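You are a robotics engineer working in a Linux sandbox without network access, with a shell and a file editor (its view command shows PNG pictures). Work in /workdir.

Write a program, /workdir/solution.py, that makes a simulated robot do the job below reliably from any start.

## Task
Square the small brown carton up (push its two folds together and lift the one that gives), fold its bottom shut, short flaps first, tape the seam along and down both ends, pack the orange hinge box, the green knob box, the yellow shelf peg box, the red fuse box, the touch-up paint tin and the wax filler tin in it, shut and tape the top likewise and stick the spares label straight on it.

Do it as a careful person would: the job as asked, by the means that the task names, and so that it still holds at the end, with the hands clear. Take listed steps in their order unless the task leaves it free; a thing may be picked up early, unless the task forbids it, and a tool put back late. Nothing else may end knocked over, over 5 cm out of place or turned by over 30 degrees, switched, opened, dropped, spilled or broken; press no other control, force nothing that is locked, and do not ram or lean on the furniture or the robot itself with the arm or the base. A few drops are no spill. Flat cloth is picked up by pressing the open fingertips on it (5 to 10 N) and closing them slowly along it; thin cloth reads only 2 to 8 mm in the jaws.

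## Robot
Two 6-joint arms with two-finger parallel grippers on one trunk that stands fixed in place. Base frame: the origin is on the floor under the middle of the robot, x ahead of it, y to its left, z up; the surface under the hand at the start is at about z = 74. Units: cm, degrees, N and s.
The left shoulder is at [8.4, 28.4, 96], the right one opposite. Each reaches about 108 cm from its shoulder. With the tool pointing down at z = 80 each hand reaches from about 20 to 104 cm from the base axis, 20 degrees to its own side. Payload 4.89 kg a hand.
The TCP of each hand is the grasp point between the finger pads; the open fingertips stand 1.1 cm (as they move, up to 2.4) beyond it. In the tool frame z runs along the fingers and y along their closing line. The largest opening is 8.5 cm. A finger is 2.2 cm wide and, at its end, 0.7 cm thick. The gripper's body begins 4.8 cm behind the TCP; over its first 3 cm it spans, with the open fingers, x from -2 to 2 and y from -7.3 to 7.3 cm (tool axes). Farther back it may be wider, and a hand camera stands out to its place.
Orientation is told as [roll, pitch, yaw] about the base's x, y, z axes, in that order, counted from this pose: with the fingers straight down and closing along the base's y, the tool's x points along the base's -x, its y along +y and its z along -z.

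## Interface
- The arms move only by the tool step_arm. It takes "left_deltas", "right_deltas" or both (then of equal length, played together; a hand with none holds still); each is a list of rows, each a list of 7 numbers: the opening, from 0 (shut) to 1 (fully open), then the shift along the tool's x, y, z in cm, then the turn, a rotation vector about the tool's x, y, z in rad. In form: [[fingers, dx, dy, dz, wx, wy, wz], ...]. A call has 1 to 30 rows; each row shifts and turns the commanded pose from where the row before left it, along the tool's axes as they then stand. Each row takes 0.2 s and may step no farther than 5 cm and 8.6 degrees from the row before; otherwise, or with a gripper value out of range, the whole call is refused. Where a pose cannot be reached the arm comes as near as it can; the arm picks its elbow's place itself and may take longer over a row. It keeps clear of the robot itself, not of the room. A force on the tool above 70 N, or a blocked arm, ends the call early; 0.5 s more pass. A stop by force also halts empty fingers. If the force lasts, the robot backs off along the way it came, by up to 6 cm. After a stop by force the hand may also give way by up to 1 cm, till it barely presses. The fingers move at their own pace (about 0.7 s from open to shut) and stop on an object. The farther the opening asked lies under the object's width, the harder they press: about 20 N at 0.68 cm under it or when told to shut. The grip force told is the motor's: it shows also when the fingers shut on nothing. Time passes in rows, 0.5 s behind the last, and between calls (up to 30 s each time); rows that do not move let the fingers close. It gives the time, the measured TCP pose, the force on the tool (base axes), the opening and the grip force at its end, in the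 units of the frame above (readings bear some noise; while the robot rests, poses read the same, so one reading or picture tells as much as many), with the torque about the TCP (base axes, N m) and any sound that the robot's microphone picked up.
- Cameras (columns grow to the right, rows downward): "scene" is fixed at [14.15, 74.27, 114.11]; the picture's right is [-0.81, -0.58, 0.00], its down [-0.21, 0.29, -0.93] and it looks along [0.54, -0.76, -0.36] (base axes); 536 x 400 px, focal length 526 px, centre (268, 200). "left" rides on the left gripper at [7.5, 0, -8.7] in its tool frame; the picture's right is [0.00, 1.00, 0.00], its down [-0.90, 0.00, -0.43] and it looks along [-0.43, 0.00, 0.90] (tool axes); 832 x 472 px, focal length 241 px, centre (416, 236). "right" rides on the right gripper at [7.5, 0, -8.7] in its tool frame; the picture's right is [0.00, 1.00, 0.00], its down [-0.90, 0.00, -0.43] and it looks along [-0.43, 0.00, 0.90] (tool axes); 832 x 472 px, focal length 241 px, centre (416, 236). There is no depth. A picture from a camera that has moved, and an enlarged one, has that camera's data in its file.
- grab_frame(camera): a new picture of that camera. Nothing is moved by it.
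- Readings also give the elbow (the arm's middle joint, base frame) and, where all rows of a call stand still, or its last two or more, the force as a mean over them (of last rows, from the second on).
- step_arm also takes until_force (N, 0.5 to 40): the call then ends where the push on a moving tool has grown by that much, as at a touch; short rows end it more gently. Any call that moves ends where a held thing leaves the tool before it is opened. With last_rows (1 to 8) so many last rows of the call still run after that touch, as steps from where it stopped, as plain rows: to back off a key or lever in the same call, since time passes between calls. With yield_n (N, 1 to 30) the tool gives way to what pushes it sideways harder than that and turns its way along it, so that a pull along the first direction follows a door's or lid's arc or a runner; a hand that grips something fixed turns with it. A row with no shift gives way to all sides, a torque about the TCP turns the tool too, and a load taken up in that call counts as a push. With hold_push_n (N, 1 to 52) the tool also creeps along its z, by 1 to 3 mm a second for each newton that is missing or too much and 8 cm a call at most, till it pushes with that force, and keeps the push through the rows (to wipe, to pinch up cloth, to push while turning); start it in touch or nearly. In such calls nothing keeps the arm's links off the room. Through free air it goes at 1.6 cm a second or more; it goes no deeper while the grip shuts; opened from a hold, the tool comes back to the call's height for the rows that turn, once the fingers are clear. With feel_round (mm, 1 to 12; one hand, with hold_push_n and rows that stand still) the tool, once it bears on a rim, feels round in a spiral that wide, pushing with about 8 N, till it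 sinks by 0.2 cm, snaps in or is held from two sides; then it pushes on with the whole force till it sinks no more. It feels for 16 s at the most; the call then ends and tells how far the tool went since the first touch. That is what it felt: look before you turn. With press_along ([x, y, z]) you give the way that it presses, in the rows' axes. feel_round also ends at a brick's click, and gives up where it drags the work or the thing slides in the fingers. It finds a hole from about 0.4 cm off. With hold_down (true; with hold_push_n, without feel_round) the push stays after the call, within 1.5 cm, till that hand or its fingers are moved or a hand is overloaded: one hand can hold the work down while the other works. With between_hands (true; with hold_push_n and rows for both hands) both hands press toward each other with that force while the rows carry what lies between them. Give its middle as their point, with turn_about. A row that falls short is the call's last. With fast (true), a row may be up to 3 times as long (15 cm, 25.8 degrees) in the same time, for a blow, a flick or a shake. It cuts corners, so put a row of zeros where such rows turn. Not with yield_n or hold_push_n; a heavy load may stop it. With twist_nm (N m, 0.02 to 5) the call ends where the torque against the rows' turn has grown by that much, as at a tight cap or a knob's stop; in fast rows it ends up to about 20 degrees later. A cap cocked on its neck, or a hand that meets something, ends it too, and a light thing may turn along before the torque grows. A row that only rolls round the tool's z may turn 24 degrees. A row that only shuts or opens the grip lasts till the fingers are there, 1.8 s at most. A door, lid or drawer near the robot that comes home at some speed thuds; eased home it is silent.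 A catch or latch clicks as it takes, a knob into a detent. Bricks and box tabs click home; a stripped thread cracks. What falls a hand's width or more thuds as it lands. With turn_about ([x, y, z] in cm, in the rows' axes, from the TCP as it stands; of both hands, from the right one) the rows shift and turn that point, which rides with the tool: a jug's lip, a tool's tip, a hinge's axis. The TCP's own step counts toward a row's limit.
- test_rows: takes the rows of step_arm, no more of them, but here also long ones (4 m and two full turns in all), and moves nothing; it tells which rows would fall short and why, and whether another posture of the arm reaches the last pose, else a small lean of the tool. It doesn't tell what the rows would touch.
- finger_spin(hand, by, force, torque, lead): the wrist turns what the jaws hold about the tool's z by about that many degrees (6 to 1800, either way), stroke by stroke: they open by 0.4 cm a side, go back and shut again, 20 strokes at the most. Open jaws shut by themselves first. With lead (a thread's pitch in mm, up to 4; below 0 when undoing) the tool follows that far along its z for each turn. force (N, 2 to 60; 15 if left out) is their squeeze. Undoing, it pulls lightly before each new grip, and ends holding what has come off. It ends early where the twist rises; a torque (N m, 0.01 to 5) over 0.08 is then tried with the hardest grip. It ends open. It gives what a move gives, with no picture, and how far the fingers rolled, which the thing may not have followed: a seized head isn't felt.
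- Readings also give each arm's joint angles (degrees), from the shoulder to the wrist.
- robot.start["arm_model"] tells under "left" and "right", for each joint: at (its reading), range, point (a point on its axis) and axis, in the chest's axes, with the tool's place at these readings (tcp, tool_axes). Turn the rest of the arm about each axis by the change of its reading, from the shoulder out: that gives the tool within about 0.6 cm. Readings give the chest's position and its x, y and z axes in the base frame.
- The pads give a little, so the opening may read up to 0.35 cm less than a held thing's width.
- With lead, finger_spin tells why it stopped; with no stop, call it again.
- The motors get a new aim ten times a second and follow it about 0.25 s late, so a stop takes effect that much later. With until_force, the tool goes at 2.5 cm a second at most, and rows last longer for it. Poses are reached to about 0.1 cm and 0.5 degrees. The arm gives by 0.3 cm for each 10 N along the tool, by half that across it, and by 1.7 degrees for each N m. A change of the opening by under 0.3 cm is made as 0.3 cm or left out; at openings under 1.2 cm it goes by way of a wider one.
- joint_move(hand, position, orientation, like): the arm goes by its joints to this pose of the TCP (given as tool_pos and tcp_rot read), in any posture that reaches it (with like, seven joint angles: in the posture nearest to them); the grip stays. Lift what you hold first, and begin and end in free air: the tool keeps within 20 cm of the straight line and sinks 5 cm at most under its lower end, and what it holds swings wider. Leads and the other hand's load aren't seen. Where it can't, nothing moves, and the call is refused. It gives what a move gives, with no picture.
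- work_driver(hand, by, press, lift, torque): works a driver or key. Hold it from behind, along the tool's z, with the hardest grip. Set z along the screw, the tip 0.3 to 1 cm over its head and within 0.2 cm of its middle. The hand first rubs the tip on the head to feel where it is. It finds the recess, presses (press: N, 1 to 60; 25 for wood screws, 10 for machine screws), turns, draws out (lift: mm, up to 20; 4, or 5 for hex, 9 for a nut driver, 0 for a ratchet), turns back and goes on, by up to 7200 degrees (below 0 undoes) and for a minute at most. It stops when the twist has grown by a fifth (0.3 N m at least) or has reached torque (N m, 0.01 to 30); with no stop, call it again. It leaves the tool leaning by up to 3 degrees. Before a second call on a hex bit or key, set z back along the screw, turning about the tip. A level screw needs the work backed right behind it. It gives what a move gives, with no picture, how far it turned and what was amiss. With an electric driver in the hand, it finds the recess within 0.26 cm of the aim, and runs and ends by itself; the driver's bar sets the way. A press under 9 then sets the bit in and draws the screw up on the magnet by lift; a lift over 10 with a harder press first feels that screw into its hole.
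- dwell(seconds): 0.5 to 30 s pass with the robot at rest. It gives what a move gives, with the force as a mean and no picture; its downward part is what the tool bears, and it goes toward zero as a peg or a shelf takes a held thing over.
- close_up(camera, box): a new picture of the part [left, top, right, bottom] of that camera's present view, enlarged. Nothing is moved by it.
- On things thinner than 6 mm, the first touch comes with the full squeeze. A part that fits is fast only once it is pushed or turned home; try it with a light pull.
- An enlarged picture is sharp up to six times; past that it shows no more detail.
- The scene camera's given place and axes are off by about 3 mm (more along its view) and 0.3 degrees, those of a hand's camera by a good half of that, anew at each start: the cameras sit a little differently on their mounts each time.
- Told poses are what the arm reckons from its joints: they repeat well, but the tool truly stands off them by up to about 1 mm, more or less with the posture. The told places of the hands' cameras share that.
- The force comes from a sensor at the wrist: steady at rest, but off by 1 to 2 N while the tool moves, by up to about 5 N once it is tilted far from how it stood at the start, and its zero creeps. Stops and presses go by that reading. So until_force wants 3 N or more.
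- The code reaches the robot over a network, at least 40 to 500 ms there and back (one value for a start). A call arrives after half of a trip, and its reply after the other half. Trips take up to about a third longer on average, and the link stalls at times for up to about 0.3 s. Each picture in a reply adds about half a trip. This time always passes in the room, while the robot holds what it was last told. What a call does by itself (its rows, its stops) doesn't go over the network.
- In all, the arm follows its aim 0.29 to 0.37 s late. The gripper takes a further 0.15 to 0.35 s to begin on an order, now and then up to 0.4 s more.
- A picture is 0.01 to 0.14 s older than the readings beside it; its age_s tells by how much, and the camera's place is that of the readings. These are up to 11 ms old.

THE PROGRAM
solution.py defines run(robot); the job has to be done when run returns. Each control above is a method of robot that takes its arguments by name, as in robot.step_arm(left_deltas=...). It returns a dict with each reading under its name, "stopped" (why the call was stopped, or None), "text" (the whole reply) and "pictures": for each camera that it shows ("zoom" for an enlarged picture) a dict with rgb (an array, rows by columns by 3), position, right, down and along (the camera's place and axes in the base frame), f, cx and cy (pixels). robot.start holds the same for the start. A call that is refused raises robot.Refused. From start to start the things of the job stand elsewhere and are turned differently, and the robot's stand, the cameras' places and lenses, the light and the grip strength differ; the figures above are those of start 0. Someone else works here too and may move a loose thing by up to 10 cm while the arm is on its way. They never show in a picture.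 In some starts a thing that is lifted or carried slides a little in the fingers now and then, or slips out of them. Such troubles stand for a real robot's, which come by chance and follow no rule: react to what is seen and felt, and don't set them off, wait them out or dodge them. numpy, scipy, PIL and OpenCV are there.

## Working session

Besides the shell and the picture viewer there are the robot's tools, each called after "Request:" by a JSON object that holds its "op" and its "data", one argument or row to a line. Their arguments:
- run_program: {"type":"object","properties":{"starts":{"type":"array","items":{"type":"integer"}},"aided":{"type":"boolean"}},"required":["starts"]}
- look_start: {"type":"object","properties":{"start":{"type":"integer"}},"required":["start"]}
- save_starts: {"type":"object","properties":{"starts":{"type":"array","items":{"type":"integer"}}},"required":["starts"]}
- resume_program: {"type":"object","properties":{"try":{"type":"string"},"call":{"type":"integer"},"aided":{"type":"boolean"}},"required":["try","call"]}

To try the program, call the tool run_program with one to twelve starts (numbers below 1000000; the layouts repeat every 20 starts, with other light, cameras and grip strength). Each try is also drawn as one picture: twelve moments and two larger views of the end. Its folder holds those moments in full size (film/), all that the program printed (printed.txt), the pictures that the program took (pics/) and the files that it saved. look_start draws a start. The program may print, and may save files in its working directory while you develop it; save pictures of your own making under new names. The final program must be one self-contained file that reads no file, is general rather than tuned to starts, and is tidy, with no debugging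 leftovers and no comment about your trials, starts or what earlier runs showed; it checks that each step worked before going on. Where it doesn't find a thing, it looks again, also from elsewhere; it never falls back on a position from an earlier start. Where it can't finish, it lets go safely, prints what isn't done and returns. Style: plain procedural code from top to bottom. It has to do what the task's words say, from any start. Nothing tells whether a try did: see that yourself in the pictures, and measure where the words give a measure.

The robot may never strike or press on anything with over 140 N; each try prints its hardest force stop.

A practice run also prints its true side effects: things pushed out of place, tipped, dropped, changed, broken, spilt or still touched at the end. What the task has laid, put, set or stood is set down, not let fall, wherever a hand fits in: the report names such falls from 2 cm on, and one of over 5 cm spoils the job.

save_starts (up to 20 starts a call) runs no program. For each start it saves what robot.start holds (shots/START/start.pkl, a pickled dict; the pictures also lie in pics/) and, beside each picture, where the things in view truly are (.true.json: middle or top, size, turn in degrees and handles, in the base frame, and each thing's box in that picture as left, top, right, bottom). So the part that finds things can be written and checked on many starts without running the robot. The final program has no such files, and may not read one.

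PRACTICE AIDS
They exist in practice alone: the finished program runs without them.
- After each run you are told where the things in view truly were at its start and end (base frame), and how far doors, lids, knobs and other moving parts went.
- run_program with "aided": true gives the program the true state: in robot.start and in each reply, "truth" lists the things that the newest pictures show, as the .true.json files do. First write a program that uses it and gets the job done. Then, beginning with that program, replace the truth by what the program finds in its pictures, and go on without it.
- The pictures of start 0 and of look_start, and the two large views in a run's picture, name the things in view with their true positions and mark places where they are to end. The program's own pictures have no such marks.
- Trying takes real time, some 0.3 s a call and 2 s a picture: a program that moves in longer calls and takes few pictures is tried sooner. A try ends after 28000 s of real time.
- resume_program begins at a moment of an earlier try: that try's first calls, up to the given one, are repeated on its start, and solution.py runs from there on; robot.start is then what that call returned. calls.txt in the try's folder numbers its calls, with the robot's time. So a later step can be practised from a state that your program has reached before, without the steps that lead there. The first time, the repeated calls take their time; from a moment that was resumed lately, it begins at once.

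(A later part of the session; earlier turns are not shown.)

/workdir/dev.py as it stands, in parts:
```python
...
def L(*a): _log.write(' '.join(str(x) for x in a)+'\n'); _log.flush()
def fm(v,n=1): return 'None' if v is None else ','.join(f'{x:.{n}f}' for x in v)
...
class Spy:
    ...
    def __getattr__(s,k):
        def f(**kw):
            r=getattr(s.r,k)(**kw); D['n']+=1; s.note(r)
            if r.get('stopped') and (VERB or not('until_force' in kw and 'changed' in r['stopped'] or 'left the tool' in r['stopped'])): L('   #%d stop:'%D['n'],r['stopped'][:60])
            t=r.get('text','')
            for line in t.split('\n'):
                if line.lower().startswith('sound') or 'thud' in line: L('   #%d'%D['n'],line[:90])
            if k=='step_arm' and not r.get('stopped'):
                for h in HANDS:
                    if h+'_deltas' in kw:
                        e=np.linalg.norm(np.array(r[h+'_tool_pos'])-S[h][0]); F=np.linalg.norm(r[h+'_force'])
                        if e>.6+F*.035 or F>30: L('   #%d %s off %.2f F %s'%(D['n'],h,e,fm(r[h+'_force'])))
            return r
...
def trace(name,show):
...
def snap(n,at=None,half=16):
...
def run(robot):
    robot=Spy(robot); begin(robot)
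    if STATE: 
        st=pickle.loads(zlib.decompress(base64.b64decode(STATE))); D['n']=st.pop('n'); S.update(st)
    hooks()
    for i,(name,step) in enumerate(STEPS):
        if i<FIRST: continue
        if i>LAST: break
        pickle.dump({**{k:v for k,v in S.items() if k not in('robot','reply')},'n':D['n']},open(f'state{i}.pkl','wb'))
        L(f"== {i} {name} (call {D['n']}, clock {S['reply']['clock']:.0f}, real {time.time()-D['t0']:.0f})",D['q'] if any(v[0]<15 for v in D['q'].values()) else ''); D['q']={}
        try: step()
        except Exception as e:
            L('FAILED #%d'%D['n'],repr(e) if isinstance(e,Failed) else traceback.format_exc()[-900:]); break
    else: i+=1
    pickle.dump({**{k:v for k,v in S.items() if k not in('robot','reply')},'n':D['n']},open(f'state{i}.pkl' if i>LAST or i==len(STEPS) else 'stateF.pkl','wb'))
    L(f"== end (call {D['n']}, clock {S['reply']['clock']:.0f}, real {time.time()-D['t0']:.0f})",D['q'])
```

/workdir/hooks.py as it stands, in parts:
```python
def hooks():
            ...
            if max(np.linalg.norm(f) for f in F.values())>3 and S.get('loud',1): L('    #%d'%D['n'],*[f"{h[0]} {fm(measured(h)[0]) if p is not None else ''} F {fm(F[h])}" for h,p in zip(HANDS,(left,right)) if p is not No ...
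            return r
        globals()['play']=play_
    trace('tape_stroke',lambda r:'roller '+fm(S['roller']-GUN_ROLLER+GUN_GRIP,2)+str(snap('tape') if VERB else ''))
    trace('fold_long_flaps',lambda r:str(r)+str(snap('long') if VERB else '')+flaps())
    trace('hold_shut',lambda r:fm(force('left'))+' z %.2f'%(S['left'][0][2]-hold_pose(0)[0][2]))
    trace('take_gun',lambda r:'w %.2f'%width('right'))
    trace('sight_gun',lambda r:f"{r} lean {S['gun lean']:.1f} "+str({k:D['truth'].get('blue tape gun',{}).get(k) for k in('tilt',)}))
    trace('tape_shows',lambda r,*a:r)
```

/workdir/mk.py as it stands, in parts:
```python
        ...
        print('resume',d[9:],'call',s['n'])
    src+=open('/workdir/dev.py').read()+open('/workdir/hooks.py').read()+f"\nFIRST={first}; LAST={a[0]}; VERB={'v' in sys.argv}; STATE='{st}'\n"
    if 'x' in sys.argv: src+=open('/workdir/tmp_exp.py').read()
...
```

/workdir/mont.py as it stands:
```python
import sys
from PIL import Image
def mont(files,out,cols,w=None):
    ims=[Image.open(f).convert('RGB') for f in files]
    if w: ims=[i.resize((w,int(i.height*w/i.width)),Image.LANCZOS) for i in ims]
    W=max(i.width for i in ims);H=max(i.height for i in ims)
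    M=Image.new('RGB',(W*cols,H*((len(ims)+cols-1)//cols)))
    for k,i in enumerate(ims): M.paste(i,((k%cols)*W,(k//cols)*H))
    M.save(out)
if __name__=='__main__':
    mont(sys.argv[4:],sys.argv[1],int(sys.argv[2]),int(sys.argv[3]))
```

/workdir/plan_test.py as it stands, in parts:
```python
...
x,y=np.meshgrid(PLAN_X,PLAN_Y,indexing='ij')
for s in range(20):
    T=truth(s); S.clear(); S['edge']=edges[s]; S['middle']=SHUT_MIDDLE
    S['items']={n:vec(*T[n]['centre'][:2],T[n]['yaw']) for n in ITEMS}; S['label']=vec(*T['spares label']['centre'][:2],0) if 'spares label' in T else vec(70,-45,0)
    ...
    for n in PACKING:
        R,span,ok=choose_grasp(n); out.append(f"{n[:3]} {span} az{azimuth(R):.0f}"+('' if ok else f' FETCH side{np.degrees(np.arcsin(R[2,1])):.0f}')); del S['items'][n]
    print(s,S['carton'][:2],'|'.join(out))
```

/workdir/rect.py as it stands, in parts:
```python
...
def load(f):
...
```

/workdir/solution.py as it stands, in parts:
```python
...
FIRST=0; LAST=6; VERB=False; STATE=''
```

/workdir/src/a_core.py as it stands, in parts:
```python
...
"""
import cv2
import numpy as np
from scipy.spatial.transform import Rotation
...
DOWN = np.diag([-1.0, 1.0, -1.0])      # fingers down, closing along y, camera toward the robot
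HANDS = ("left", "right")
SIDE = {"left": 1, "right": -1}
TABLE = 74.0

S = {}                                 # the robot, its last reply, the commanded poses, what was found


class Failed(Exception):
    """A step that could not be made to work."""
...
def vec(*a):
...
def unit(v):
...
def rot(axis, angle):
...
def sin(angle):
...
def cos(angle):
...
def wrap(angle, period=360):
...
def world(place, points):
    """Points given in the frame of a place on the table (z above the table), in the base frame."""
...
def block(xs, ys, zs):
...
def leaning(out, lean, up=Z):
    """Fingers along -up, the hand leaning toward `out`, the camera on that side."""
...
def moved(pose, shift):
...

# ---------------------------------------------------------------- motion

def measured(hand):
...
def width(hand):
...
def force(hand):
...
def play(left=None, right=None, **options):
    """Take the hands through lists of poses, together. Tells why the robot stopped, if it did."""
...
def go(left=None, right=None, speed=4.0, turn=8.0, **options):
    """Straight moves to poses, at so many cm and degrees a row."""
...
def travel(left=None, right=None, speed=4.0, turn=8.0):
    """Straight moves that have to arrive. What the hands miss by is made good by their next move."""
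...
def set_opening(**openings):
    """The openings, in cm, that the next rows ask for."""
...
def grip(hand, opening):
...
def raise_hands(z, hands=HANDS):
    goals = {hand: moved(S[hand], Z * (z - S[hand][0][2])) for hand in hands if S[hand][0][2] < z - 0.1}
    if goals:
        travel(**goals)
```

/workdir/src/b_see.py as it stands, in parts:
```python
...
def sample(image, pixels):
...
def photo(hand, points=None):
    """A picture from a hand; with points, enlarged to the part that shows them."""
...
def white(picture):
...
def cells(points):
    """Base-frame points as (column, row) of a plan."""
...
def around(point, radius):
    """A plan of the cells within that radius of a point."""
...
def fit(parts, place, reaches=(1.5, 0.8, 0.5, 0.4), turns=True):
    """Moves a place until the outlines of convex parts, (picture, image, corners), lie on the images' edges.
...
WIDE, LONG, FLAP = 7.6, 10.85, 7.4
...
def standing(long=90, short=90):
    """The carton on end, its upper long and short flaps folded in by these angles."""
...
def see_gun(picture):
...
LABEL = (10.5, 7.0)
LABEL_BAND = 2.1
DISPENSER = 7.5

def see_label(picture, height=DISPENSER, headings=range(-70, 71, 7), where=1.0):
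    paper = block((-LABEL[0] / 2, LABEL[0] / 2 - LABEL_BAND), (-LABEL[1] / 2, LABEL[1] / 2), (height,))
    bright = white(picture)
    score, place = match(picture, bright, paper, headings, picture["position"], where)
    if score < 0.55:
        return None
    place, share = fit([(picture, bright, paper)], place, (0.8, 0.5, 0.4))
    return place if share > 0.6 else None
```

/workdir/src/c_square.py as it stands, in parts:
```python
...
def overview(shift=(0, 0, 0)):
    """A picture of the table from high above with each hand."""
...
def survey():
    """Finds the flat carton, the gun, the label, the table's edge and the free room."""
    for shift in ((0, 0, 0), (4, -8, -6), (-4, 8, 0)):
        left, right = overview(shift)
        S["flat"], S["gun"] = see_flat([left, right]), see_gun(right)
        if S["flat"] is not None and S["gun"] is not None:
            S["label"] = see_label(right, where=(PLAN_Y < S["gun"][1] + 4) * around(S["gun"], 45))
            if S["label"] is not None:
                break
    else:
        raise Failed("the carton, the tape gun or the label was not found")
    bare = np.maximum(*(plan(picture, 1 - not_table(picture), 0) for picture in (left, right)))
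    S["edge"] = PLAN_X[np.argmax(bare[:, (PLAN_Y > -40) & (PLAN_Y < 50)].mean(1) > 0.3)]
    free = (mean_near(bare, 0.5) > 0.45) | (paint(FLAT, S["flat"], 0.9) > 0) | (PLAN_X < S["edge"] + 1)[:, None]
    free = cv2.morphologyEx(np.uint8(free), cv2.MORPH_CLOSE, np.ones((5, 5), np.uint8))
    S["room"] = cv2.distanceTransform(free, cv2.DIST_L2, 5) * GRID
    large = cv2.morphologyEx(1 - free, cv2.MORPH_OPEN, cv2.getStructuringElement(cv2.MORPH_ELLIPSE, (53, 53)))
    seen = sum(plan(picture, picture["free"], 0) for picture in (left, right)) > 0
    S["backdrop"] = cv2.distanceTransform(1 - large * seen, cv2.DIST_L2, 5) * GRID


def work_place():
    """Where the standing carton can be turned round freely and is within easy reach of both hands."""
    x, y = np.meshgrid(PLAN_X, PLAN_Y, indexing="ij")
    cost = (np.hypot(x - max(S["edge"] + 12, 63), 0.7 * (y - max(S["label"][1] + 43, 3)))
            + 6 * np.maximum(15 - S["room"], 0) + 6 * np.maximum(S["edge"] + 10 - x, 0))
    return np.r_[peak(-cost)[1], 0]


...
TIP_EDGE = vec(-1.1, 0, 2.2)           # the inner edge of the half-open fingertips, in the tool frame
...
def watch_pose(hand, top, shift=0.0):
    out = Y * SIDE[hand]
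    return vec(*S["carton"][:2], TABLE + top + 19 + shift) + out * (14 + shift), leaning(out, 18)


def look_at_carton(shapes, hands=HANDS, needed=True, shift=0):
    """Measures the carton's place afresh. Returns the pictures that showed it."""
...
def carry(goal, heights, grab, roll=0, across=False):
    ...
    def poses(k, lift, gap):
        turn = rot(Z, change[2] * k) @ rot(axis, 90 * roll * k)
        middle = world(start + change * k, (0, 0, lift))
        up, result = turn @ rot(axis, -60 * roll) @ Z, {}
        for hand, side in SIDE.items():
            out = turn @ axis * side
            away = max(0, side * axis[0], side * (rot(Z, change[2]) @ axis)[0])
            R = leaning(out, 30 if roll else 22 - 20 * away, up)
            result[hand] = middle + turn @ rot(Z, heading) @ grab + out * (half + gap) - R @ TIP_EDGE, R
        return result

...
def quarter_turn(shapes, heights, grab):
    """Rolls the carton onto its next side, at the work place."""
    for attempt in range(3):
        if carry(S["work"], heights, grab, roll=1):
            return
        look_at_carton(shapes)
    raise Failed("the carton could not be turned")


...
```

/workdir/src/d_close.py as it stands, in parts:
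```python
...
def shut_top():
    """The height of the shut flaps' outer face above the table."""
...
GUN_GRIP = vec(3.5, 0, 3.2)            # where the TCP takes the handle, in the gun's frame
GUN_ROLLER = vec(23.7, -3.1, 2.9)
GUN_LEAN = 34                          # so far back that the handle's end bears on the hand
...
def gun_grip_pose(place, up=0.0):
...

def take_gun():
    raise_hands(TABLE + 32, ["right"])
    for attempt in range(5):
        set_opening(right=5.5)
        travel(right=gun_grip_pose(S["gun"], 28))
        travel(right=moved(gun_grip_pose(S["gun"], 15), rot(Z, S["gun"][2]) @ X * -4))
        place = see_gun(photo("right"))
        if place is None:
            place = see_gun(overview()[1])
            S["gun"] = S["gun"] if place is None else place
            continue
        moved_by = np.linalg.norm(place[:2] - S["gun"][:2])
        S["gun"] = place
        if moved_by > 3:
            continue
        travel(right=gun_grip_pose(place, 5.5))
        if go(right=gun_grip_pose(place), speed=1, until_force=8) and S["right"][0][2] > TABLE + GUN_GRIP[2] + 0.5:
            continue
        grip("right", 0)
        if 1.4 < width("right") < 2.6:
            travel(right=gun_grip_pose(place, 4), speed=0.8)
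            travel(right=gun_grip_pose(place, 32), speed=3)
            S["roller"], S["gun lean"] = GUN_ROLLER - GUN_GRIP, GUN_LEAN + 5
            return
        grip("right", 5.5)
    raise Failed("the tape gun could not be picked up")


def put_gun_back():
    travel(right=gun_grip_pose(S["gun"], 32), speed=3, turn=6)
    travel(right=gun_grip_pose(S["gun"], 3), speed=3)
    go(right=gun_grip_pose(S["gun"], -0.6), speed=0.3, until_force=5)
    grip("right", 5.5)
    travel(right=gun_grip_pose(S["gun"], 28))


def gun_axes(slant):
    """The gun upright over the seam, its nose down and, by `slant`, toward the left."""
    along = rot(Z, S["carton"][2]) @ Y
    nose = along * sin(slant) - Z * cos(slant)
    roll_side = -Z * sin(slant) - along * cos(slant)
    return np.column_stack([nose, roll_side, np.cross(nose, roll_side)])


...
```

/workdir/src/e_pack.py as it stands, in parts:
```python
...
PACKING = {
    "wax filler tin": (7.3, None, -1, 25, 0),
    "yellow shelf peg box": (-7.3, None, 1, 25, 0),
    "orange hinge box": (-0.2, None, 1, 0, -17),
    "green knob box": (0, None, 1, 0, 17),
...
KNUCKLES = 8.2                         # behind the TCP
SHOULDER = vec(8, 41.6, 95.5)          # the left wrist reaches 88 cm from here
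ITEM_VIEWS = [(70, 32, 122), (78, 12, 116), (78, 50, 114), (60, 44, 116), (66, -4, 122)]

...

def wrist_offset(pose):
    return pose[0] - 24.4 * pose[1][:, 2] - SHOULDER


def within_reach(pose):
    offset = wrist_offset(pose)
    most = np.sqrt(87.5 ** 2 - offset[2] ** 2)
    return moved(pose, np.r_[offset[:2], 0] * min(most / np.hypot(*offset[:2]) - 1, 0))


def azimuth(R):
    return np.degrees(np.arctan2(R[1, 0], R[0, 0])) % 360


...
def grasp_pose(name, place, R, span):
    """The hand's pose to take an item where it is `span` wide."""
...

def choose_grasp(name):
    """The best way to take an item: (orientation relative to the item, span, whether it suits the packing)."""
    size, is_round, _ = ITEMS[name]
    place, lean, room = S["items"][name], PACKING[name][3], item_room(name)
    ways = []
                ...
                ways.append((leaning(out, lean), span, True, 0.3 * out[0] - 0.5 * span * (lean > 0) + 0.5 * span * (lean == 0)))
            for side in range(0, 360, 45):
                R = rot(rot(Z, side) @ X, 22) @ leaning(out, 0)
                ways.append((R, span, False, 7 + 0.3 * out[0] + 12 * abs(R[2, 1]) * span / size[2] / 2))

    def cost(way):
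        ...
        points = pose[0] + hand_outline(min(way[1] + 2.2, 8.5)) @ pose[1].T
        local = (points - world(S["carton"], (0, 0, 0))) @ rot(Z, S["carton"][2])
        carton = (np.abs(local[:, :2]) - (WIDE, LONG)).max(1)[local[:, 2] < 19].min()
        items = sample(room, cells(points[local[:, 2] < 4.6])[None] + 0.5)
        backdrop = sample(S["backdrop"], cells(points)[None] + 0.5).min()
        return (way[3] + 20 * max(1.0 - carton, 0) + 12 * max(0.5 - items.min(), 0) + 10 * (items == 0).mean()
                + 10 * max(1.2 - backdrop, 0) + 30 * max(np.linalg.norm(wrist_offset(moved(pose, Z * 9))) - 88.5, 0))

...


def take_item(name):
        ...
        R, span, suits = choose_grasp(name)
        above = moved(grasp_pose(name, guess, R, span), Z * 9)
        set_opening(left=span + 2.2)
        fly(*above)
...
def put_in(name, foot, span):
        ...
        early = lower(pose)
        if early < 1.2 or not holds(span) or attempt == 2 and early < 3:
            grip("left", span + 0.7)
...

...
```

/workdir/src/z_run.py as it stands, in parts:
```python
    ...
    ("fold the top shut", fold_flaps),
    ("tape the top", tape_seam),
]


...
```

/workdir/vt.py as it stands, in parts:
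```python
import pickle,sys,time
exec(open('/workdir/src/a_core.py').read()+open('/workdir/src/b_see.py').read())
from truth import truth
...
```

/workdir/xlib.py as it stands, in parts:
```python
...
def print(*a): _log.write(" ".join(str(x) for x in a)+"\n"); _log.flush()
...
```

```bash
cd /workdir && python3 - <<'E'
import re
def sub(f,a,b,n=1):
    s=open(f).read(); assert s.count(a)>=1,(f,a); open(f,'w').write(s.replace(a,b) if n==0 else s.replace(a,b,n))
A,B,C,Dd,Ee,Zz=('src/'+x for x in('a_core.py','b_see.py','c_square.py','d_close.py','e_pack.py','z_run.py'))
sub(A,'''TABLE = 74.0
''','''TABLE = 74.0
SHOULDER = {hand: np.array([8, 41.6 * side, 95.5]) for hand, side in SIDE.items()}
REACH = 87.5                           # from the shoulder to the wrist
WRIST = 24.4                           # from the wrist to the TCP
''')
sub(A,'''# ---------------------------------------------------------------- motion
''','''def wrist_offset(hand, pose):
    return pose[0] - WRIST * pose[1][:, 2] - SHOULDER[hand]


def leaned_in(hand, pose):
    """The pose, leaned toward the shoulder as far as the arm's reach needs it."""
    offset = wrist_offset(hand, pose)
    axis = np.cross(pose[1][:, 2], unit(offset))
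    return pose[0], rot(axis, np.degrees(max(np.linalg.norm(offset) - REACH, 0) / WRIST / np.linalg.norm(axis))) @ pose[1]


def drawn_in(hand, pose):
    """The pose, shifted toward the shoulder as far as the arm's reach needs it."""
    offset = wrist_offset(hand, pose)
    most = np.sqrt(REACH ** 2 - offset[2] ** 2)
    return moved(pose, np.r_[offset[:2], 0] * min(most / np.hypot(*offset[:2]) - 1, 0))


# ---------------------------------------------------------------- motion
''')
sub(A,'''    goals = {hand: moved(S[hand], Z * (z - S[hand][0][2])) for hand in hands if S[hand][0][2] < z - 0.1}''',
'''    goals = {hand: leaned_in(hand, moved(S[hand], Z * (z - S[hand][0][2]))) for hand in hands if S[hand][0][2] < z - 0.1}''')
sub(C,'''max(S["label"][1] + 43, 3)''','''max(S["label"][1] + 38, S["gun"][1] + 23, 3)''')
sub(C,'''            R = leaning(out, 30 if roll else 22 - 20 * away, up)
            result[hand] = middle + turn @ rot(Z, heading) @ grab + out * (half + gap) - R @ TIP_EDGE, R
''','''            spot = middle + turn @ rot(Z, heading) @ grab + out * (half + gap)
            R = leaning(out, 30 if roll else 22 - 20 * away, up)
            R = leaned_in(hand, (spot - R @ TIP_EDGE, R))[1]
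            result[hand] = spot - R @ TIP_EDGE, R
''')
sub(C,'''    return vec(*S["carton"][:2], TABLE + top + 19 + shift) + out * (14 + shift), leaning(out, 18)''',
'''    return leaned_in(hand, (vec(*S["carton"][:2], TABLE + top + 19 + shift) + out * (14 + shift), leaning(out, 18)))''')
sub(C,'''        raise Failed("the carton, the tape gun or the label was not found")
''','''        raise Failed("the carton, the tape gun or the label was not found")
    S["gun home"] = S["gun"]
''')
# gun
s=open(Dd).read()
i,j=s.index('def take_gun'),s.index('def gun_axes')
s=s[:i]+'''def take_gun():
    for attempt in range(7):
        raise_hands(TABLE + 30, ["right"])
        set_opening(right=5.5)
        travel(right=gun_grip_pose(S["gun"], 28))
        travel(right=moved(gun_grip_pose(S["gun"], 15), rot(Z, S["gun"][2]) @ X * -4))
        place = see_gun(photo("right"))
        if place is None:
            place = see_gun(overview()[1])
            S["gun"] = S["gun"] if place is None else place
            continue
        moved_by = np.linalg.norm(place[:2] - S["gun"][:2])
        S["gun"] = place
        if moved_by > 3:
            continue
        if not S.get("gun astray") and np.linalg.norm(place[:2] - S["gun home"][:2]) > 2:
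            S["gun home"] = place
        travel(right=gun_grip_pose(place, 5.5))
        if go(right=gun_grip_pose(place), speed=1, until_force=8) and S["right"][0][2] > TABLE + GUN_GRIP[2] + 0.5:
            continue
        grip("right", 0)
        if holds_gun():
            S["gun astray"] = True
            travel(right=gun_grip_pose(place, 4), speed=0.8)
            travel(right=gun_grip_pose(place, 32), speed=3)
        if holds_gun():
            S["roller"], S["gun lean"] = GUN_ROLLER - GUN_GRIP, GUN_LEAN + 5
            return
        grip("right", 5.5)
    raise Failed("the tape gun could not be picked up")


def holds_gun():
    return S["opening", "right"] == 0 and 1.4 < width("right") < 2.6


def put_gun_back():
    home = S["gun home"]
    travel(right=gun_grip_pose(home, 32), speed=3, turn=6)
    travel(right=gun_grip_pose(home, 3), speed=3)
    go(right=gun_grip_pose(home, -0.6), speed=0.3, until_force=5)
    if holds_gun():
        S["gun"], S["gun astray"] = home, False
    grip("right", 5.5)
    travel(right=gun_grip_pose(home, 28))


'''+s[j:]
open(Dd,'w').write(s)
# packing
sub(Ee,'''(7.3, None, -1, 25, 0)''','''(7.5, None, -1, 25, 0)''')
sub(Ee,'''(-7.3, None, 1, 25, 0)''','''(-7.45, None, 1, 25, 9)''')
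sub(Ee,'''(-0.2, None, 1, 0, -17)''','''(0, None, 1, 0, -17)''')
sub(Ee,'''SHOULDER = vec(8, 41.6, 95.5)          # the left wrist reaches 88 cm from here
''','')
s=open(Ee).read()
i,j=s.index('def wrist_offset'),s.index('def azimuth')
s=s[:i]+'''def wrist_housings(pose):
    """The middles of the left arm's last joints and of the forearm's end."""
    offset = wrist_offset("left", pose)
    aside = unit(np.cross(Z, offset))
    back = unit(np.cross(aside, pose[1][:, 2]))
    spots = [back * b + aside * a for b, a in ((0, 0), (10, 0), (10, 6), (10, 13))]
    return SHOULDER["left"] + offset + np.array(spots + [spots[-1] + np.cross(Z, aside) * 10 + Z])


'''+s[j:]
s=s.replace('within_reach(','drawn_in("left", ')
s=s.replace('''            for side in range(0, 360, 45):
                R = rot(rot(Z, side) @ X, 22) @ leaning(out, 0)
                ways.append((R, span, False, 7 + 0.3 * out[0] + 12 * abs(R[2, 1]) * span / size[2] / 2))
''','''            for side, slant in itertools.product(range(0, 360, 45), (5, 14, 22)):
                R = rot(rot(Z, side) @ X, slant) @ leaning(out, 0)
                ways.append((R, span, False, 7 + 0.3 * out[0] + 0.2 * span + 6 * abs(R[2, 1]) * span / size[2]))
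''')
s=s.replace('''        local = (points - world(S["carton"], (0, 0, 0))) @ rot(Z, S["carton"][2])
        carton = (np.abs(local[:, :2]) - (WIDE, LONG)).max(1)[local[:, 2] < 19].min()
        items = sample(room, cells(points[local[:, 2] < 4.6])[None] + 0.5)
''','''        carton = min(carton_gap(points), carton_gap(wrist_housings(pose)) - 5)
        items = sample(room, cells(points[points[:, 2] < TABLE + 4.6])[None] + 0.5)
''')
s=s.replace('''30 * max(np.linalg.norm(wrist_offset(moved(pose, Z * 9))) - 88.5, 0))''','''30 * max(np.linalg.norm(wrist_offset("left", moved(pose, Z * 5))) - REACH, 0))''')
s=s.replace('''def choose_grasp(name):''','''def carton_gap(points):
    """How near these points come to the open carton."""
    local = (points - world(S["carton"], (0, 0, 0))) @ rot(Z, S["carton"][2])
    outside = np.abs(local) - (WIDE, LONG, shut_top() + FLAP)
    return (np.linalg.norm(np.maximum(outside, 0), axis=1) + np.minimum(outside.max(1), 0)).min()


def choose_grasp(name):''')
s=s.replace('''        above = moved(grasp_pose(name, guess, R, span), Z * 9)
''','''        above = drawn_in("left", moved(grasp_pose(name, guess, R, span), Z * 9))
''')
s=s.replace('''    for attempt in range(3):
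        look_at_carton([standing(0, 0)], ["right"], shift=8)
        pose = world(S["carton"], tcp), rot(Z, S["carton"][2]) @ R
''','''    for attempt, nudge in enumerate((0, 0.5, -0.5, 0)):
        look_at_carton([standing(0, 0)], ["right"], shift=8)
        pose = world(S["carton"], tcp + Y * nudge), rot(Z, S["carton"][2]) @ R
''').replace('attempt == 2 and early < 3','attempt == 3 and early < 3.2')
open(Ee,'w').write(s)
sub(A,'import cv2\n','import itertools\n\nimport cv2\n')
sub(B,'''def see_label(picture, height=DISPENSER, headings=range(-70, 71, 7), where=1.0):
    paper = block((-LABEL[0] / 2, LABEL[0] / 2 - LABEL_BAND), (-LABEL[1] / 2, LABEL[1] / 2), (height,))
    bright = white(picture)
''','''def label_paper(height):
    return block((-LABEL[0] / 2, LABEL[0] / 2 - LABEL_BAND), (-LABEL[1] / 2, LABEL[1] / 2), (height,))


def see_label(picture, height=DISPENSER, headings=range(-70, 71, 7), where=1.0):
    paper, bright = label_paper(height), white(picture)
''')
open('src/f_label.py','w').write('''

# ---------------------------------------------------------------- the label

PINCH = 1.4                            # how far the fingertips reach over the label's free end
LAY_PITCH = 42
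LAY_DROOP = LAY_PITCH + 8              # the label's slope as it hangs from the fingers
LABEL_ACROSS = -3.5                    # its place on the near long flap


def pinch_pose(tip, heading, pitch):
    """The fingers one above the other, pointing along a heading and down by `pitch`, their shut tips at that point."""
    R = rot(Z, heading) @ rot(Y, pitch - 90) @ DOWN @ rot(Z, 90)
    return tip - R[:, 2] * 2.35, R


def pinch_label():
    """Takes the label by the end that stands off the dispenser and peels it upward."""
    raise_hands(TABLE + 26, ["right"])
    set_opening(right=8.5)
    for height in (14, 22, 30):
        travel(right=(world(S["label"], (0, 0, DISPENSER + height)), rot(Z, S["label"][2]) @ rot(Y, -15) @ DOWN))
        place = see_label(photo("right"), where=around(S["label"], 14))
        if place is not None:
            break
    else:
        raise Failed("the label was not found")
    moved_by = np.linalg.norm(place[:2] - S["label"][:2])
    S["label"] = place
    if moved_by > 3:
        return False
    ahead = rot(Z, place[2]) @ X
    pose = pinch_pose(world(place, (PINCH - LABEL[0] / 2, 0, DISPENSER + 0.3)), place[2], 30)
    set_opening(right=2.6)
    travel(right=moved(pose, Z * 9 - ahead * 4))
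    travel(right=moved(pose, -ahead * 4))
    if go(right=pose, speed=0.8, until_force=4):
        travel(right=moved(pose, -ahead * 5))
        return False
    grip("right", 0)
    travel(right=moved(pose, Z * 4), speed=0.5)
    travel(right=moved(pose, Z * 18), speed=2)
    return True


def hand_over_label(along, up, lean=35):
    """The left fingertips over the label's place."""
    R = leaning(rot(Z, S["carton"][2]) @ Y, lean)
    return world(S["carton"], (LABEL_ACROSS, along, shut_top() + up + 1.1 * sin(lean))) - R[:, 2] * 2.35, R


def hang_label():
    """Holds the label square over its place, its far end 4 cm up. Returns that pose, or None if no label is held."""
    heading = S["carton"][2] + 90
    axes = rot(Z, heading) @ rot(Y, LAY_DROOP)
    far_end = world(S["carton"], (LABEL_ACROSS, LABEL[0] / 2, shut_top() + 4))
    middle = far_end - axes[:, 0] * LABEL[0] / 2
    pose = pinch_pose(far_end - axes[:, 0] * (LABEL[0] - PINCH), heading, LAY_PITCH)
    set_opening(left=8.5)
    travel(left=hand_over_label(13, 15), right=moved(pose, Z * 3), speed=2.5, turn=6)
    for attempt in range(3):
        travel(right=pose, speed=1)
        S["reply"] = S["robot"].dwell(seconds=0.6)
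        picture = photo("left", middle + block((-8, 8), (-8, 8), (0,)) @ axes.T)
        picture.update({key: axes.T @ picture[key] for key in ("right", "down", "along")},
                       position=axes.T @ (picture["position"] - middle) + Z * TABLE)
        off, share = fit([(picture, white(picture), label_paper(0))], (0, 0, 0), (2.0, 1.2, 0.6, 0.4))
        if share < 0.35:
            return None
        turn = rot(axes[:, 2], -off[2])
        pose = middle + turn @ (pose[0] - middle - axes[:, :2] @ off[:2]), turn @ pose[1]
        if np.hypot(*off[:2]) < 0.6 and abs(off[2]) < 3:
            break
    return pose


def press_label(along):
    """The left fingertips come down on the label and stay there."""
    travel(left=hand_over_label(along, 1.2))
    go(left=hand_over_label(along, -0.8), speed=0.25, until_force=3)
    go(left=moved(S["left"], -Z * 0.35), speed=0.3)


def stick_label():
    for attempt in range(5):
        look_at_carton([standing()])
        hanging = hang_label() if pinch_label() else None
        if hanging is not None:
            break
    else:
        raise Failed("the label could not be picked up")
    along, length = rot(Z, S["carton"][2]) @ Y, LABEL[0] - PINCH
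    arc = [moved(hanging, along * length * (cos(LAY_DROOP) - cos(a)) + Z * (length * (sin(a) - sin(LAY_DROOP)) - 4))
           for a in np.linspace(LAY_DROOP, 9, 14)]
    travel(right=arc[0], speed=0.8)
    set_opening(left=0)
    play(right=arc)
    travel(left=hand_over_label(6, 4))
    press_label(3.6)
    travel(left=hand_over_label(3.6, 1.2))
    press_label(1.5)
    grip("right", 1.7)
    go(right=moved(arc[-1], -along * 3.5), speed=0.3)
    travel(right=moved(arc[-1], Z * 10 - along * 14), speed=2)
    travel(left=hand_over_label(1.5, 1.2))
    for opening in (0, 3.6):
        set_opening(left=opening)
        for spot in (4.2, 2.5, 0.8, -0.9, -2.6, -4.2):
            press_label(spot)
            travel(left=hand_over_label(spot, 1.2))
    set_opening(left=8.5, right=8.5)
    goal = np.r_[world(S["carton"], (LABEL_ACROSS, 0, 0))[:2], S["carton"][2] + 90]
    for picture in look_at_carton([standing()]):
        place = see_label(picture, shut_top(), goal[2] + np.arange(-28, 29, 7), around(goal, 8))
        if place is not None and np.linalg.norm(place[:2] - goal[:2]) < 2.5 and abs(wrap(place[2] - S["carton"][2] - 90)) < 5:
            return
    raise Failed("the label does not lie straight on the carton")
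''')
sub(Zz,'''    ("tape the top", tape_seam),
''','''    ("tape the top", tape_seam),
    ("stick the label on", stick_label),
''')
# dev: multi-state resume
open('mk.py','w').write('''"""mk.py final | mk.py LAST [FIRST RUN[_N],RUN.. [@CALL]] [v] [x] -> solution.py   (x: append tmp_exp.py)"""
import sys,glob,pickle,base64,zlib,os
src=''.join(open(f).read() for f in sorted(glob.glob('/workdir/src/*.py')))
a=[x for x in sys.argv[1:] if x not in('v','x') and x[0]!='@']; at=[int(x[1:]) for x in sys.argv if x[0]=='@']
if a[0]!='final':
    st=''; first=0
    if len(a)>1:
        first=int(a[1]); ss=[]
        for r in a[2].split(','):
          r=r.split('_')
          for d in glob.glob(f'/workdir/runs/{int(r[0]):03d}_start'+(r[1] if r[1:] else '*')):
            if not os.path.exists(f'{d}/state{first}.pkl'): continue
            s=pickle.load(open(f'{d}/state{first}.pkl','rb'))
            if at: s={k:v for k,v in s.items() if k not in('left','right') and k[0]!='opening'}; s['n']=at[0]
            s.setdefault('gun home',s.get('gun'))
            for k in('room','backdrop'):
                if k in s: s[k]=(s[k]*4).round()/4
            ss.append(s); print('resume',d[9:],'call',s['n'])
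        st=base64.b64encode(zlib.compress(pickle.dumps(ss))).decode()
    src+=open('/workdir/dev.py').read()+open('/workdir/hooks.py').read()+f"\\nFIRST={first}; LAST={a[0]}; VERB={'v' in sys.argv}; STATE='{st}'\\n"
    if 'x' in sys.argv: src+=open('/workdir/tmp_exp.py').read()
open('/workdir/solution.py','w').write(src); compile(src,'s','exec')
''')
sub('dev.py',"st=pickle.loads(zlib.decompress(base64.b64decode(STATE))); D['n']","st=min(pickle.loads(zlib.decompress(base64.b64decode(STATE))),key=lambda s:sum(np.linalg.norm(s.get(h,S[h])[0]-S[h][0]) for h in HANDS)); D['n']")
sub('dev.py',"            t=r.get('text','')","            if 'left the tool' in (r.get('stopped') or '') and any(S['opening',h]==0 and D.get('w',{}).get(h,0)>1 for h in HANDS): L('   #%d SLIP'%D['n'],r['stopped'][:50],*[fm(r[h+'_tool_pos']) for h in HANDS if S['opening',h]==0])\n            if 'left_width' in r: D['w']={h:r[h+'_width'] for h in HANDS}\n            t=r.get('text','')")
sub('hooks.py',"    trace('tape_shows'","""    def tl():
        t=D['truth'].get('spares label'); return t and f"true label {fm((np.array(t['centre'])-world(S['carton'],(0,0,0)))@rot(Z,S['carton'][2]),2)} y{t['yaw']-S['carton'][2]:.1f} t{t['tilt']} z{t['foot_top_z']}"
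    f0=fit
    def fit_(parts,place,*a,**k):
        r=f0(parts,place,*a,**k)
        if len(a) and a[0]==(2.0,1.2,0.6,0.4): L('  #%d hang'%D['n'],fm(r[0],2),'share %.2f'%r[1],tl())
        return r
    globals()['fit']=fit_
    trace('pinch_label',lambda r:f"{r} w {width('right')}")
    trace('stick_label',lambda r:tl())
    if VERB: trace('press_label',lambda r,a:fm(force('left'))+str(snap('lab',world(S['carton'],(-3,0,11)),9) if D.setdefault('pl',[]).append(1) or len(D['pl']) in(1,2,3) else '')+tl())
    trace('tape_shows'""")
E
sed -i "s/S\['middle'\]=SHUT_MIDDLE/S['middle']=SHUT_MIDDLE; S['gun']=vec(70,T['spares label']['centre'][1]+15,0)/; s/FETCH side{np.degrees(np.arcsin(R\[2,1\])):.0f}/FETCH {np.degrees(np.arccos(-R[2,2])):.0f},{np.degrees(np.arcsin(R[2,1])):.0f}/" plan_test.py; time python3 plan_test.py; python3 mk.py 9 7 50 v
```

```text
0 [63.25 -2.25] wax 5.0 az145|yel 4.0 az142|ora 5.0 az109 FETCH 14,-4|gre 3.6 az174|red 3.0 az172|tou 4.6 az183
1 [67.  2.] wax 5.0 az179|yel 4.0 az227|ora 5.0 az127|gre 3.6 az162|red 5.0 az76 FETCH 14,3|tou 4.6 az183
2 [72.  3.] wax 5.0 az173|yel 5.5 az252 FETCH 22,-19|ora 5.0 az209|gre 3.6 az217|red 3.0 az104|tou 4.6 az181
3 [67.   -0.25] wax 5.0 az173|yel 5.5 az156|ora 5.0 az198 FETCH 22,6|gre 3.6 az262|red 5.0 az103|tou 4.6 az175
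4 [63.  3.] wax 5.0 az180|yel 5.5 az115|ora 5.0 az244|gre 3.6 az154|red 5.0 az141 FETCH 22,-2|tou 4.6 az173
5 [72.  3.] wax 5.0 az173|yel 4.0 az142|ora 5.0 az251 FETCH 22,-21|gre 3.6 az257|red 3.0 az240|tou 4.6 az179
6 [63.   7.5] wax 5.0 az180|yel 5.5 az197|ora 5.0 az220|gre 3.6 az200|red 3.0 az170|tou 4.6 az174
7 [63.  3.] wax 5.0 az175|yel 5.5 az166 FETCH 5,1|ora 5.0 az176|gre 3.6 az206|red 3.0 az179|tou 4.6 az184 FETCH 14,-1
8 [63.  3.] wax 5.0 az178|yel 5.5 az164|ora 5.0 az176|gre 3.6 az216|red 3.0 az141|tou 4.6 az187
9 [63.  3.] wax 5.0 az200|yel 5.5 az114|ora 5.0 az259|gre 3.6 az136|red 3.0 az224|tou 4.6 az177
10 [63.  3.] wax 5.0 az175|yel 5.5 az134|ora 5.0 az161|gre 3.6 az154|red 5.0 az130|tou 4.6 az224
11 [72.  3.] wax 5.0 az178|yel 5.5 az232|ora 5.0 az115|gre 3.6 az258|red 3.0 az215 FETCH 22,3|tou 4.6 az185
12 [63.  3.] wax 5.0 az179|yel 5.5 az229|ora 5.0 az236|gre 3.6 az110|red 3.0 az213|tou 4.6 az221
13 [72.   4.5] wax 5.0 az176|yel 4.0 az167|ora 5.0 az167|gre 3.6 az155|red 3.0 az114|tou 4.6 az177
14 [63.    7.25] wax 5.0 az174|yel 5.5 az95|ora 5.0 az240|gre 3.6 az102|red 3.0 az97 FETCH 5,-1|tou 4.6 az173
15 [72.   3.5] wax 5.0 az186|yel 5.5 az176|ora 5.0 az129|gre 3.6 az113|red 5.0 az175 FETCH 14,1|tou 4.6 az187
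16 [67.  9.] wax 5.0 az178|yel 5.5 az108|ora 5.0 az153|gre 3.6 az245|red 3.0 az149 FETCH 14,-3|tou 4.6 az176
17 [63.  3.] wax 5.0 az173|yel 5.5 az103|ora 5.0 az225|gre 3.6 az120|red 3.0 az151|tou 4.6 az176
18 [63.    7.25] wax 5.0 az173|yel 5.5 az170|ora 5.0 az267|gre 3.6 az131|red 3.0 az173|tou 4.6 az173
19 [63.   3.5] wax 5.0 az186|yel 5.5 az98|ora 5.0 az130|gre 3.6 az121|red 3.0 az231|tou 4.6 az181
resume runs/050_start7 call 344
resume runs/050_start0 call 386
resume runs/050_start10 call 399
resume runs/050_start3 call 365
real	0m9.899s
user	0m9.938s
sys	0m0.088s
```

Request:
{"op": "resume_program", "data": {
  "try": "runs/050_start3",
  "call": 365,
  "aided": true
}}

```text
start 3: the program ran to its end; ended at 1187 s after 266 calls; force stops 0; side effects: none; picture: runs/051_start3/film.png
truly, at the start (base frame, cm): small brown carton middle [71.9, 0.1, 74.2], turned -90.0 degrees; orange hinge box middle [73.1, 18.4, 75.8], turned 17.0 degrees; small brown carton inside top [67.5, 0.1, 81.6], turned -90.0 degrees; green knob box middle [68.4, 28.8, 75.8], turned -98.0 degrees; yellow shelf peg box middle [85.2, 32.7, 75.3], turned -114.0 degrees; red fuse box middle [63.9, 18.2, 75.4], turned -167.0 degrees; touch-up paint tin middle [84.5, 16.4, 76.0], turned -20.0 degrees; wax filler tin middle [97.4, 32.5, 75.2], turned 23.0 degrees; spares label middle [89.5, -52.2, 81.5], turned -51.0 degrees; blue tape gun middle [76.5, -35.8, 76.9], turned -1.0 degrees; small brown carton right bottom flap middle [63.7, -17.7, 74.4], turned to -0.0 degrees (shut 90.0, open 0.0); small brown carton back wall middle [72.0, -14.4, 75.1], turned to 178.0 degrees (shut 90.0, open 0.0); small brown carton back bottom flap middle [63.3, -14.5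, 75.1], turned to 0.0 degrees (shut 90.0, open 0.0); small brown carton back top flap middle [80.8, -14.4, 75.1], turned to 0.0 degrees (shut 90.0, open 0.0); label dispenser middle [90.6, -51.3, 77.7], turned -51.0 degrees; small brown carton front bottom flap middle [63.2, 0.0, 74.2], turned to 0.0 degrees (shut 90.0, open 0.0)
truly, at the end (base frame, cm): small brown carton middle [74.3, 0.6, 79.2], turned -89.0 degrees; spares label middle [63.5, 0.3, 84.5], turned 1.0 degrees; small brown carton right top flap middle [67.1, -6.4, 83.9], turned to 89.9 degrees (shut 90.0, open 0.0); small brown carton left top flap middle [66.7, 7.6, 83.9], turned to 89.9 degrees (shut 90.0, open 0.0); small brown carton front top flap middle [70.7, 0.5, 84.3], turned to 90.1 degrees (shut 90.0, open 0.0); small brown carton back top flap middle [63.2, 0.7, 84.3], turned to 90.3 degrees (shut 90.0, open 0.0); small brown carton right wall middle [67.0, -10.1, 79.2], turned to 91.0 degrees (shut 90.0, open 0.0); small brown carton left wall middle [66.8, 11.3, 79.2], turned to 91.0 degrees (shut 90.0, open 0.0); small brown carton back wall middle [59.5, 0.7, 79.2], turned to 89.0 degrees (shut 90.0, open 0.0); small brown carton back bottom flap middle [63.2, 0.7, 74.2], turned to 90.0 degrees (shut 90.0, open 0.0); blue tape gun middle [76.6, -36.2, 76.9], turned -2.0 degrees; carton leaflet middle [104.2, -0.1, 87.3], turned -89.0 degrees
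truly, parts that move: small brown carton right bottom flap turns from 90 (shut) to 0 (open) degrees: -0 at the start, -0 to 167 on the way, 89.7 at the end; small brown carton back wall turns from 90 (shut) to 0 (open) degrees: 178 at the start, 45 to 178 on the way, 89 at the end; small brown carton back bottom flap turns from 90 (shut) to 0 (open) degrees: 0 at the start, 0 to 90.4 on the way, 90 at the end; small brown carton back top flap turns from 90 (shut) to 0 (open) degrees: 0 at the start, 0 to 90.3 on the way, 90.3 at the end; small brown carton front bottom flap turns from 90 (shut) to 0 (open) degrees: 0 at the start, 0 to 90.3 on the way, 90 at the end; small brown carton left wall turns from 90 (shut) to 0 (open) degrees: 2 at the start, 2 to 135 on the way, 91 at the end; small brown carton left top flap turns from 90 (shut) to 0 (open) degrees: 0 at the start, 0 to 153.1 on the way, 89.9 at the end; small brown carton left bottom flap turns from 90 (shut) to 0 (open) degrees: 0 at the start, 0 to 158.1 on the way, 89.7 at the end
```

```bash
cd /workdir; grep -vE '^    #' runs/051_start3/log.txt | cut -c1-170 | grep -v 'stop: ' | awk '!/press_label/ || c++<5' | head -60; ls runs/051_start3/*.png
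```

```text
== 7 fold the top shut (call 365, clock 724, real 725) 
  #368 see_carton 67.13,0.74,-0.14 share 0.97 true c 59.6,0.9,79.2 y90.0 t90 ftf=0 btf=1 ltf=0 rtf=-0 bw=89 lw=91 rw=91
  #381 see_carton 67.13,0.73,0.32 share 0.87 true c 59.6,0.8,79.2 y91.0 t90 ftf=0 btf=1 ltf=87 rtf=87 bw=89 lw=91 rw=91
  #392 fold_long_flaps TrueNoneftf=42 btf=42 ltf=87 rtf=87 bw=89 lw=91 rw=91 bbf=90 fbf=90
== 8 tape the top (call 394, clock 771, real 783) 
  #398 see_gun 67.15,-37.53,-2.80 true {'handles': [[67.1, -37.5, 76.9]], 'yaw': -3.0}
  #403 take_gun w 2.20
  #405 see_carton 67.26,0.75,0.47 share 0.93 true c 59.7,0.8,79.2 y90.0 t90 ftf=42 btf=42 ltf=87 rtf=87 bw=89 lw=91 rw=91 lbf=90 bbf=90 fbf=90
  #409 sight_gun True lean 43.1 {'tilt': 90}
  #413 hold_shut -1.9,-1.9,15.1 z -1.19
  #423 hold_shut 0.8,2.6,13.7 z -0.87
  #444 tape_stroke roller -0.26,-0.55,0.00None
   #446 SLIP stopped in row 4 (left hand): the held thing left  67.1,-16.4,108.4
  #456 see_carton 67.22,0.70,0.10 share 0.93 true c 59.7,0.8,79.2 y90.0 t90 ftf=90 btf=90 ltf=90 rtf=90 bw=89 lw=91 rw=91 bbf=90 fbf=90
  #456 tape_shows True
  #459 squeeze 9.2
  #459 squeeze 9.2
  #463 carry True
  #466 see_carton 67.07,0.58,50.47 share 0.92 true c 62.2,-5.1,79.2 y141.0 t90 ftf=90 btf=90 ltf=90 rtf=90 bw=89 lw=91 rw=91 bbf=90 fbf=90
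  #469 squeeze 10.9
  #469 squeeze 10.9
  #473 carry True
  #476 see_carton 67.12,0.64,-50.47 share 0.98 true c 71.7,-5.1,79.2 y-140.0 t90 ftf=90 btf=90 ltf=90 rtf=90 bw=89 lw=91 rw=91 bbf=90 fbf=90
  #479 squeeze 11.3
  #479 squeeze 11.3
  #483 carry True
  #487 see_gun 67.34,-37.59,-2.28 true {'handles': [[67.2, -37.5, 76.9]], 'yaw': -2.0}
  #492 take_gun w 2.20
  #495 see_carton 67.19,0.86,1.09 share 0.98 true c 74.4,0.7,79.2 y-89.0 t90 ftf=90 btf=90 ltf=90 rtf=90 bw=89 lw=91 rw=91 rbf=90 bbf=90 fbf=90
  #499 sight_gun True lean 44.4 {'tilt': 90}
  #502 hold_shut -2.1,-0.2,14.0 z -1.10
  #512 hold_shut -1.9,0.1,14.4 z -1.10
  #535 tape_stroke roller -0.19,-0.59,0.00None
   #537 SLIP stopped in row 4 (left hand): the held thing left  67.3,-17.2,108.7
  #547 see_carton 67.13,0.79,0.97 share 0.92 true c 74.5,0.8,79.2 y-89.0 t90 ftf=90 btf=90 ltf=90 rtf=90 bw=89 lw=91 rw=91 lbf=90 bbf=90 fbf=90
  #547 tape_shows True
== 9 stick the label on (call 547, clock 1059, real 1178) {'left': (41, 'j3', 462), 'right': (7, 'j6', 498)}
  #550 see_carton 67.13,0.76,1.13 share 0.91 true c 74.5,0.8,79.2 y-89.0 t90 ftf=90 btf=90 ltf=90 rtf=90 bw=89 lw=91 rw=91 lbf=90 bbf=90 fbf=90
  #552 see_label 89.49,-52.23,38.58 true {'centre': [89.5, -52.2, 81.5], 'yaw': -51.0}
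  #558 pinch_label True w 0.04
  #562 hang -0.31,0.01,-0.26 share 0.87 true label -3.60,1.51,19.00 y-0.1 t51 z[89.0, 96.9]
  #568 press_label -1.9,-1.1,6.8Nonetrue label -3.63,0.01,11.70 y-0.1 t3 z[84.4, 87.0]
  #573 press_label -1.9,0.3,6.4Nonetrue label -3.63,0.01,11.80 y-0.1 t3 z[84.4, 87.1]
  #581 press_label -1.3,0.0,6.6Nonetrue label -3.64,-0.39,10.50 y-0.1 t0 z[84.4, 84.6]
  #586 press_label -1.3,-0.2,6.7true label -3.64,-0.39,10.50 y-0.1 t0 z[84.4, 84.6]
  #590 press_label -2.3,0.7,6.4true label -3.64,-0.39,10.50 y-0.1 t0 z[84.4, 84.6]
  #631 see_carton 67.03,0.57,0.63 share 0.88 true c 74.3,0.6,79.2 y-89.0 t90 ftf=90 btf=90 ltf=90 rtf=90 bw=89 lw=91 rw=91 fbf=90
  #631 see_label 63.67,0.60,91.89 true {'centre': [63.5, 0.3, 84.5], 'yaw': 1.0}
== end (call 631, clock 1186, real 1344) {'left': (55, 'j5', 564), 'right': (32, 'j5', 553)}
runs/051_start3/film.png
runs/051_start3/s0394long.png
runs/051_start3/s0445tape.png
runs/051_start3/s0536tape.png
runs/051_start3/s0569lab.png
runs/051_start3/s0574lab.png
runs/051_start3/s0582lab.png
```

```bash
cd /workdir && R=runs/051_start3; L=$(ls $R/pics/*.png | tail -3); python3 mont.py v/a.png 3 520 $R/s0445tape.png $R/s0569lab.png $R/s0582lab.png $L
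```

```text
(no output)
```

View /workdir/v/a.png

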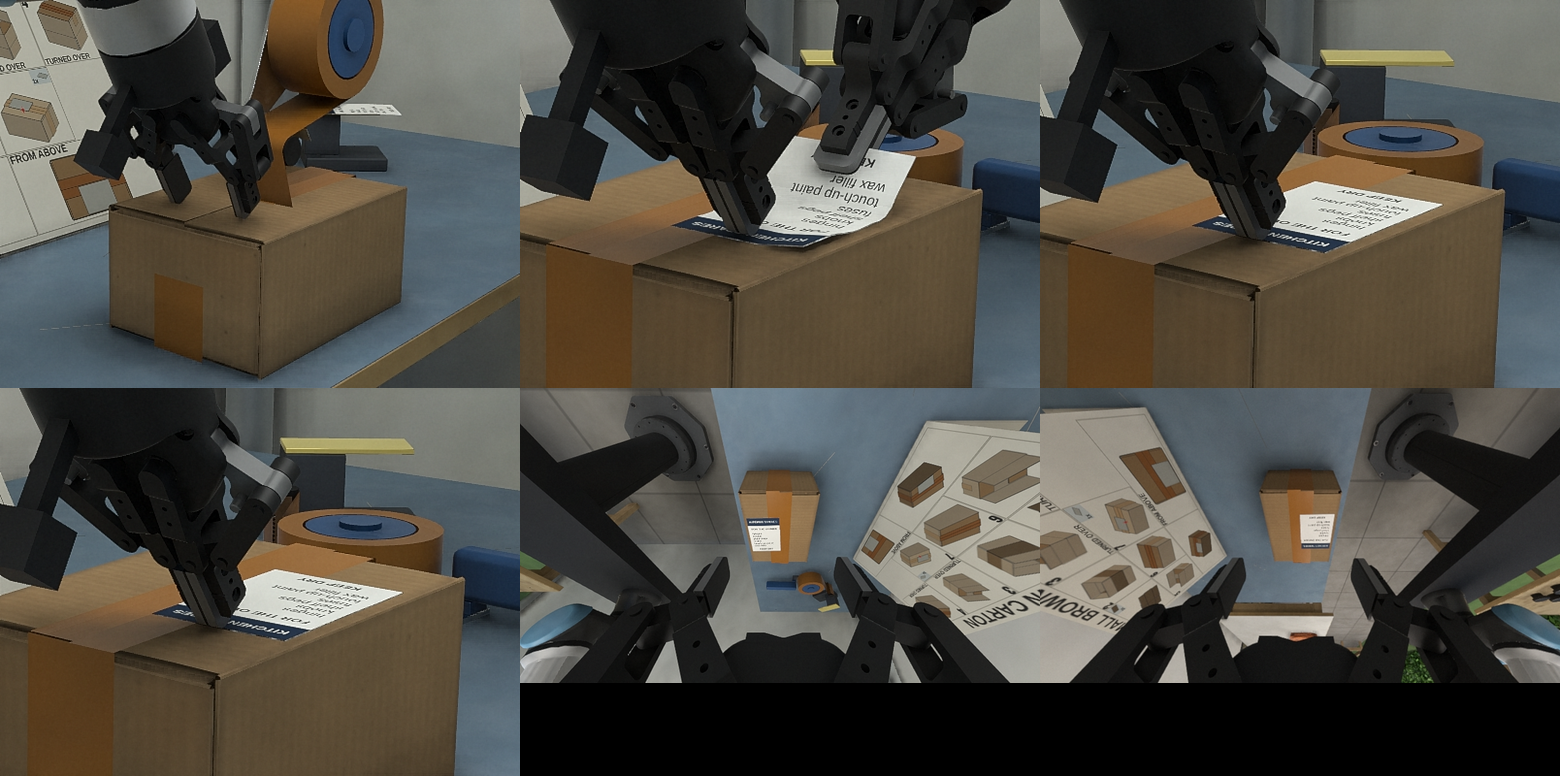

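```bash
cd /workdir && python3 - <<'E'
from PIL import Image
im=Image.open('runs/051_start3/film.png'); print(im.size); w,h=im.size
im.crop((0,int(h*.52),w,h)).save('v/a.png')
E
```

```text
(1280, 1000)
```

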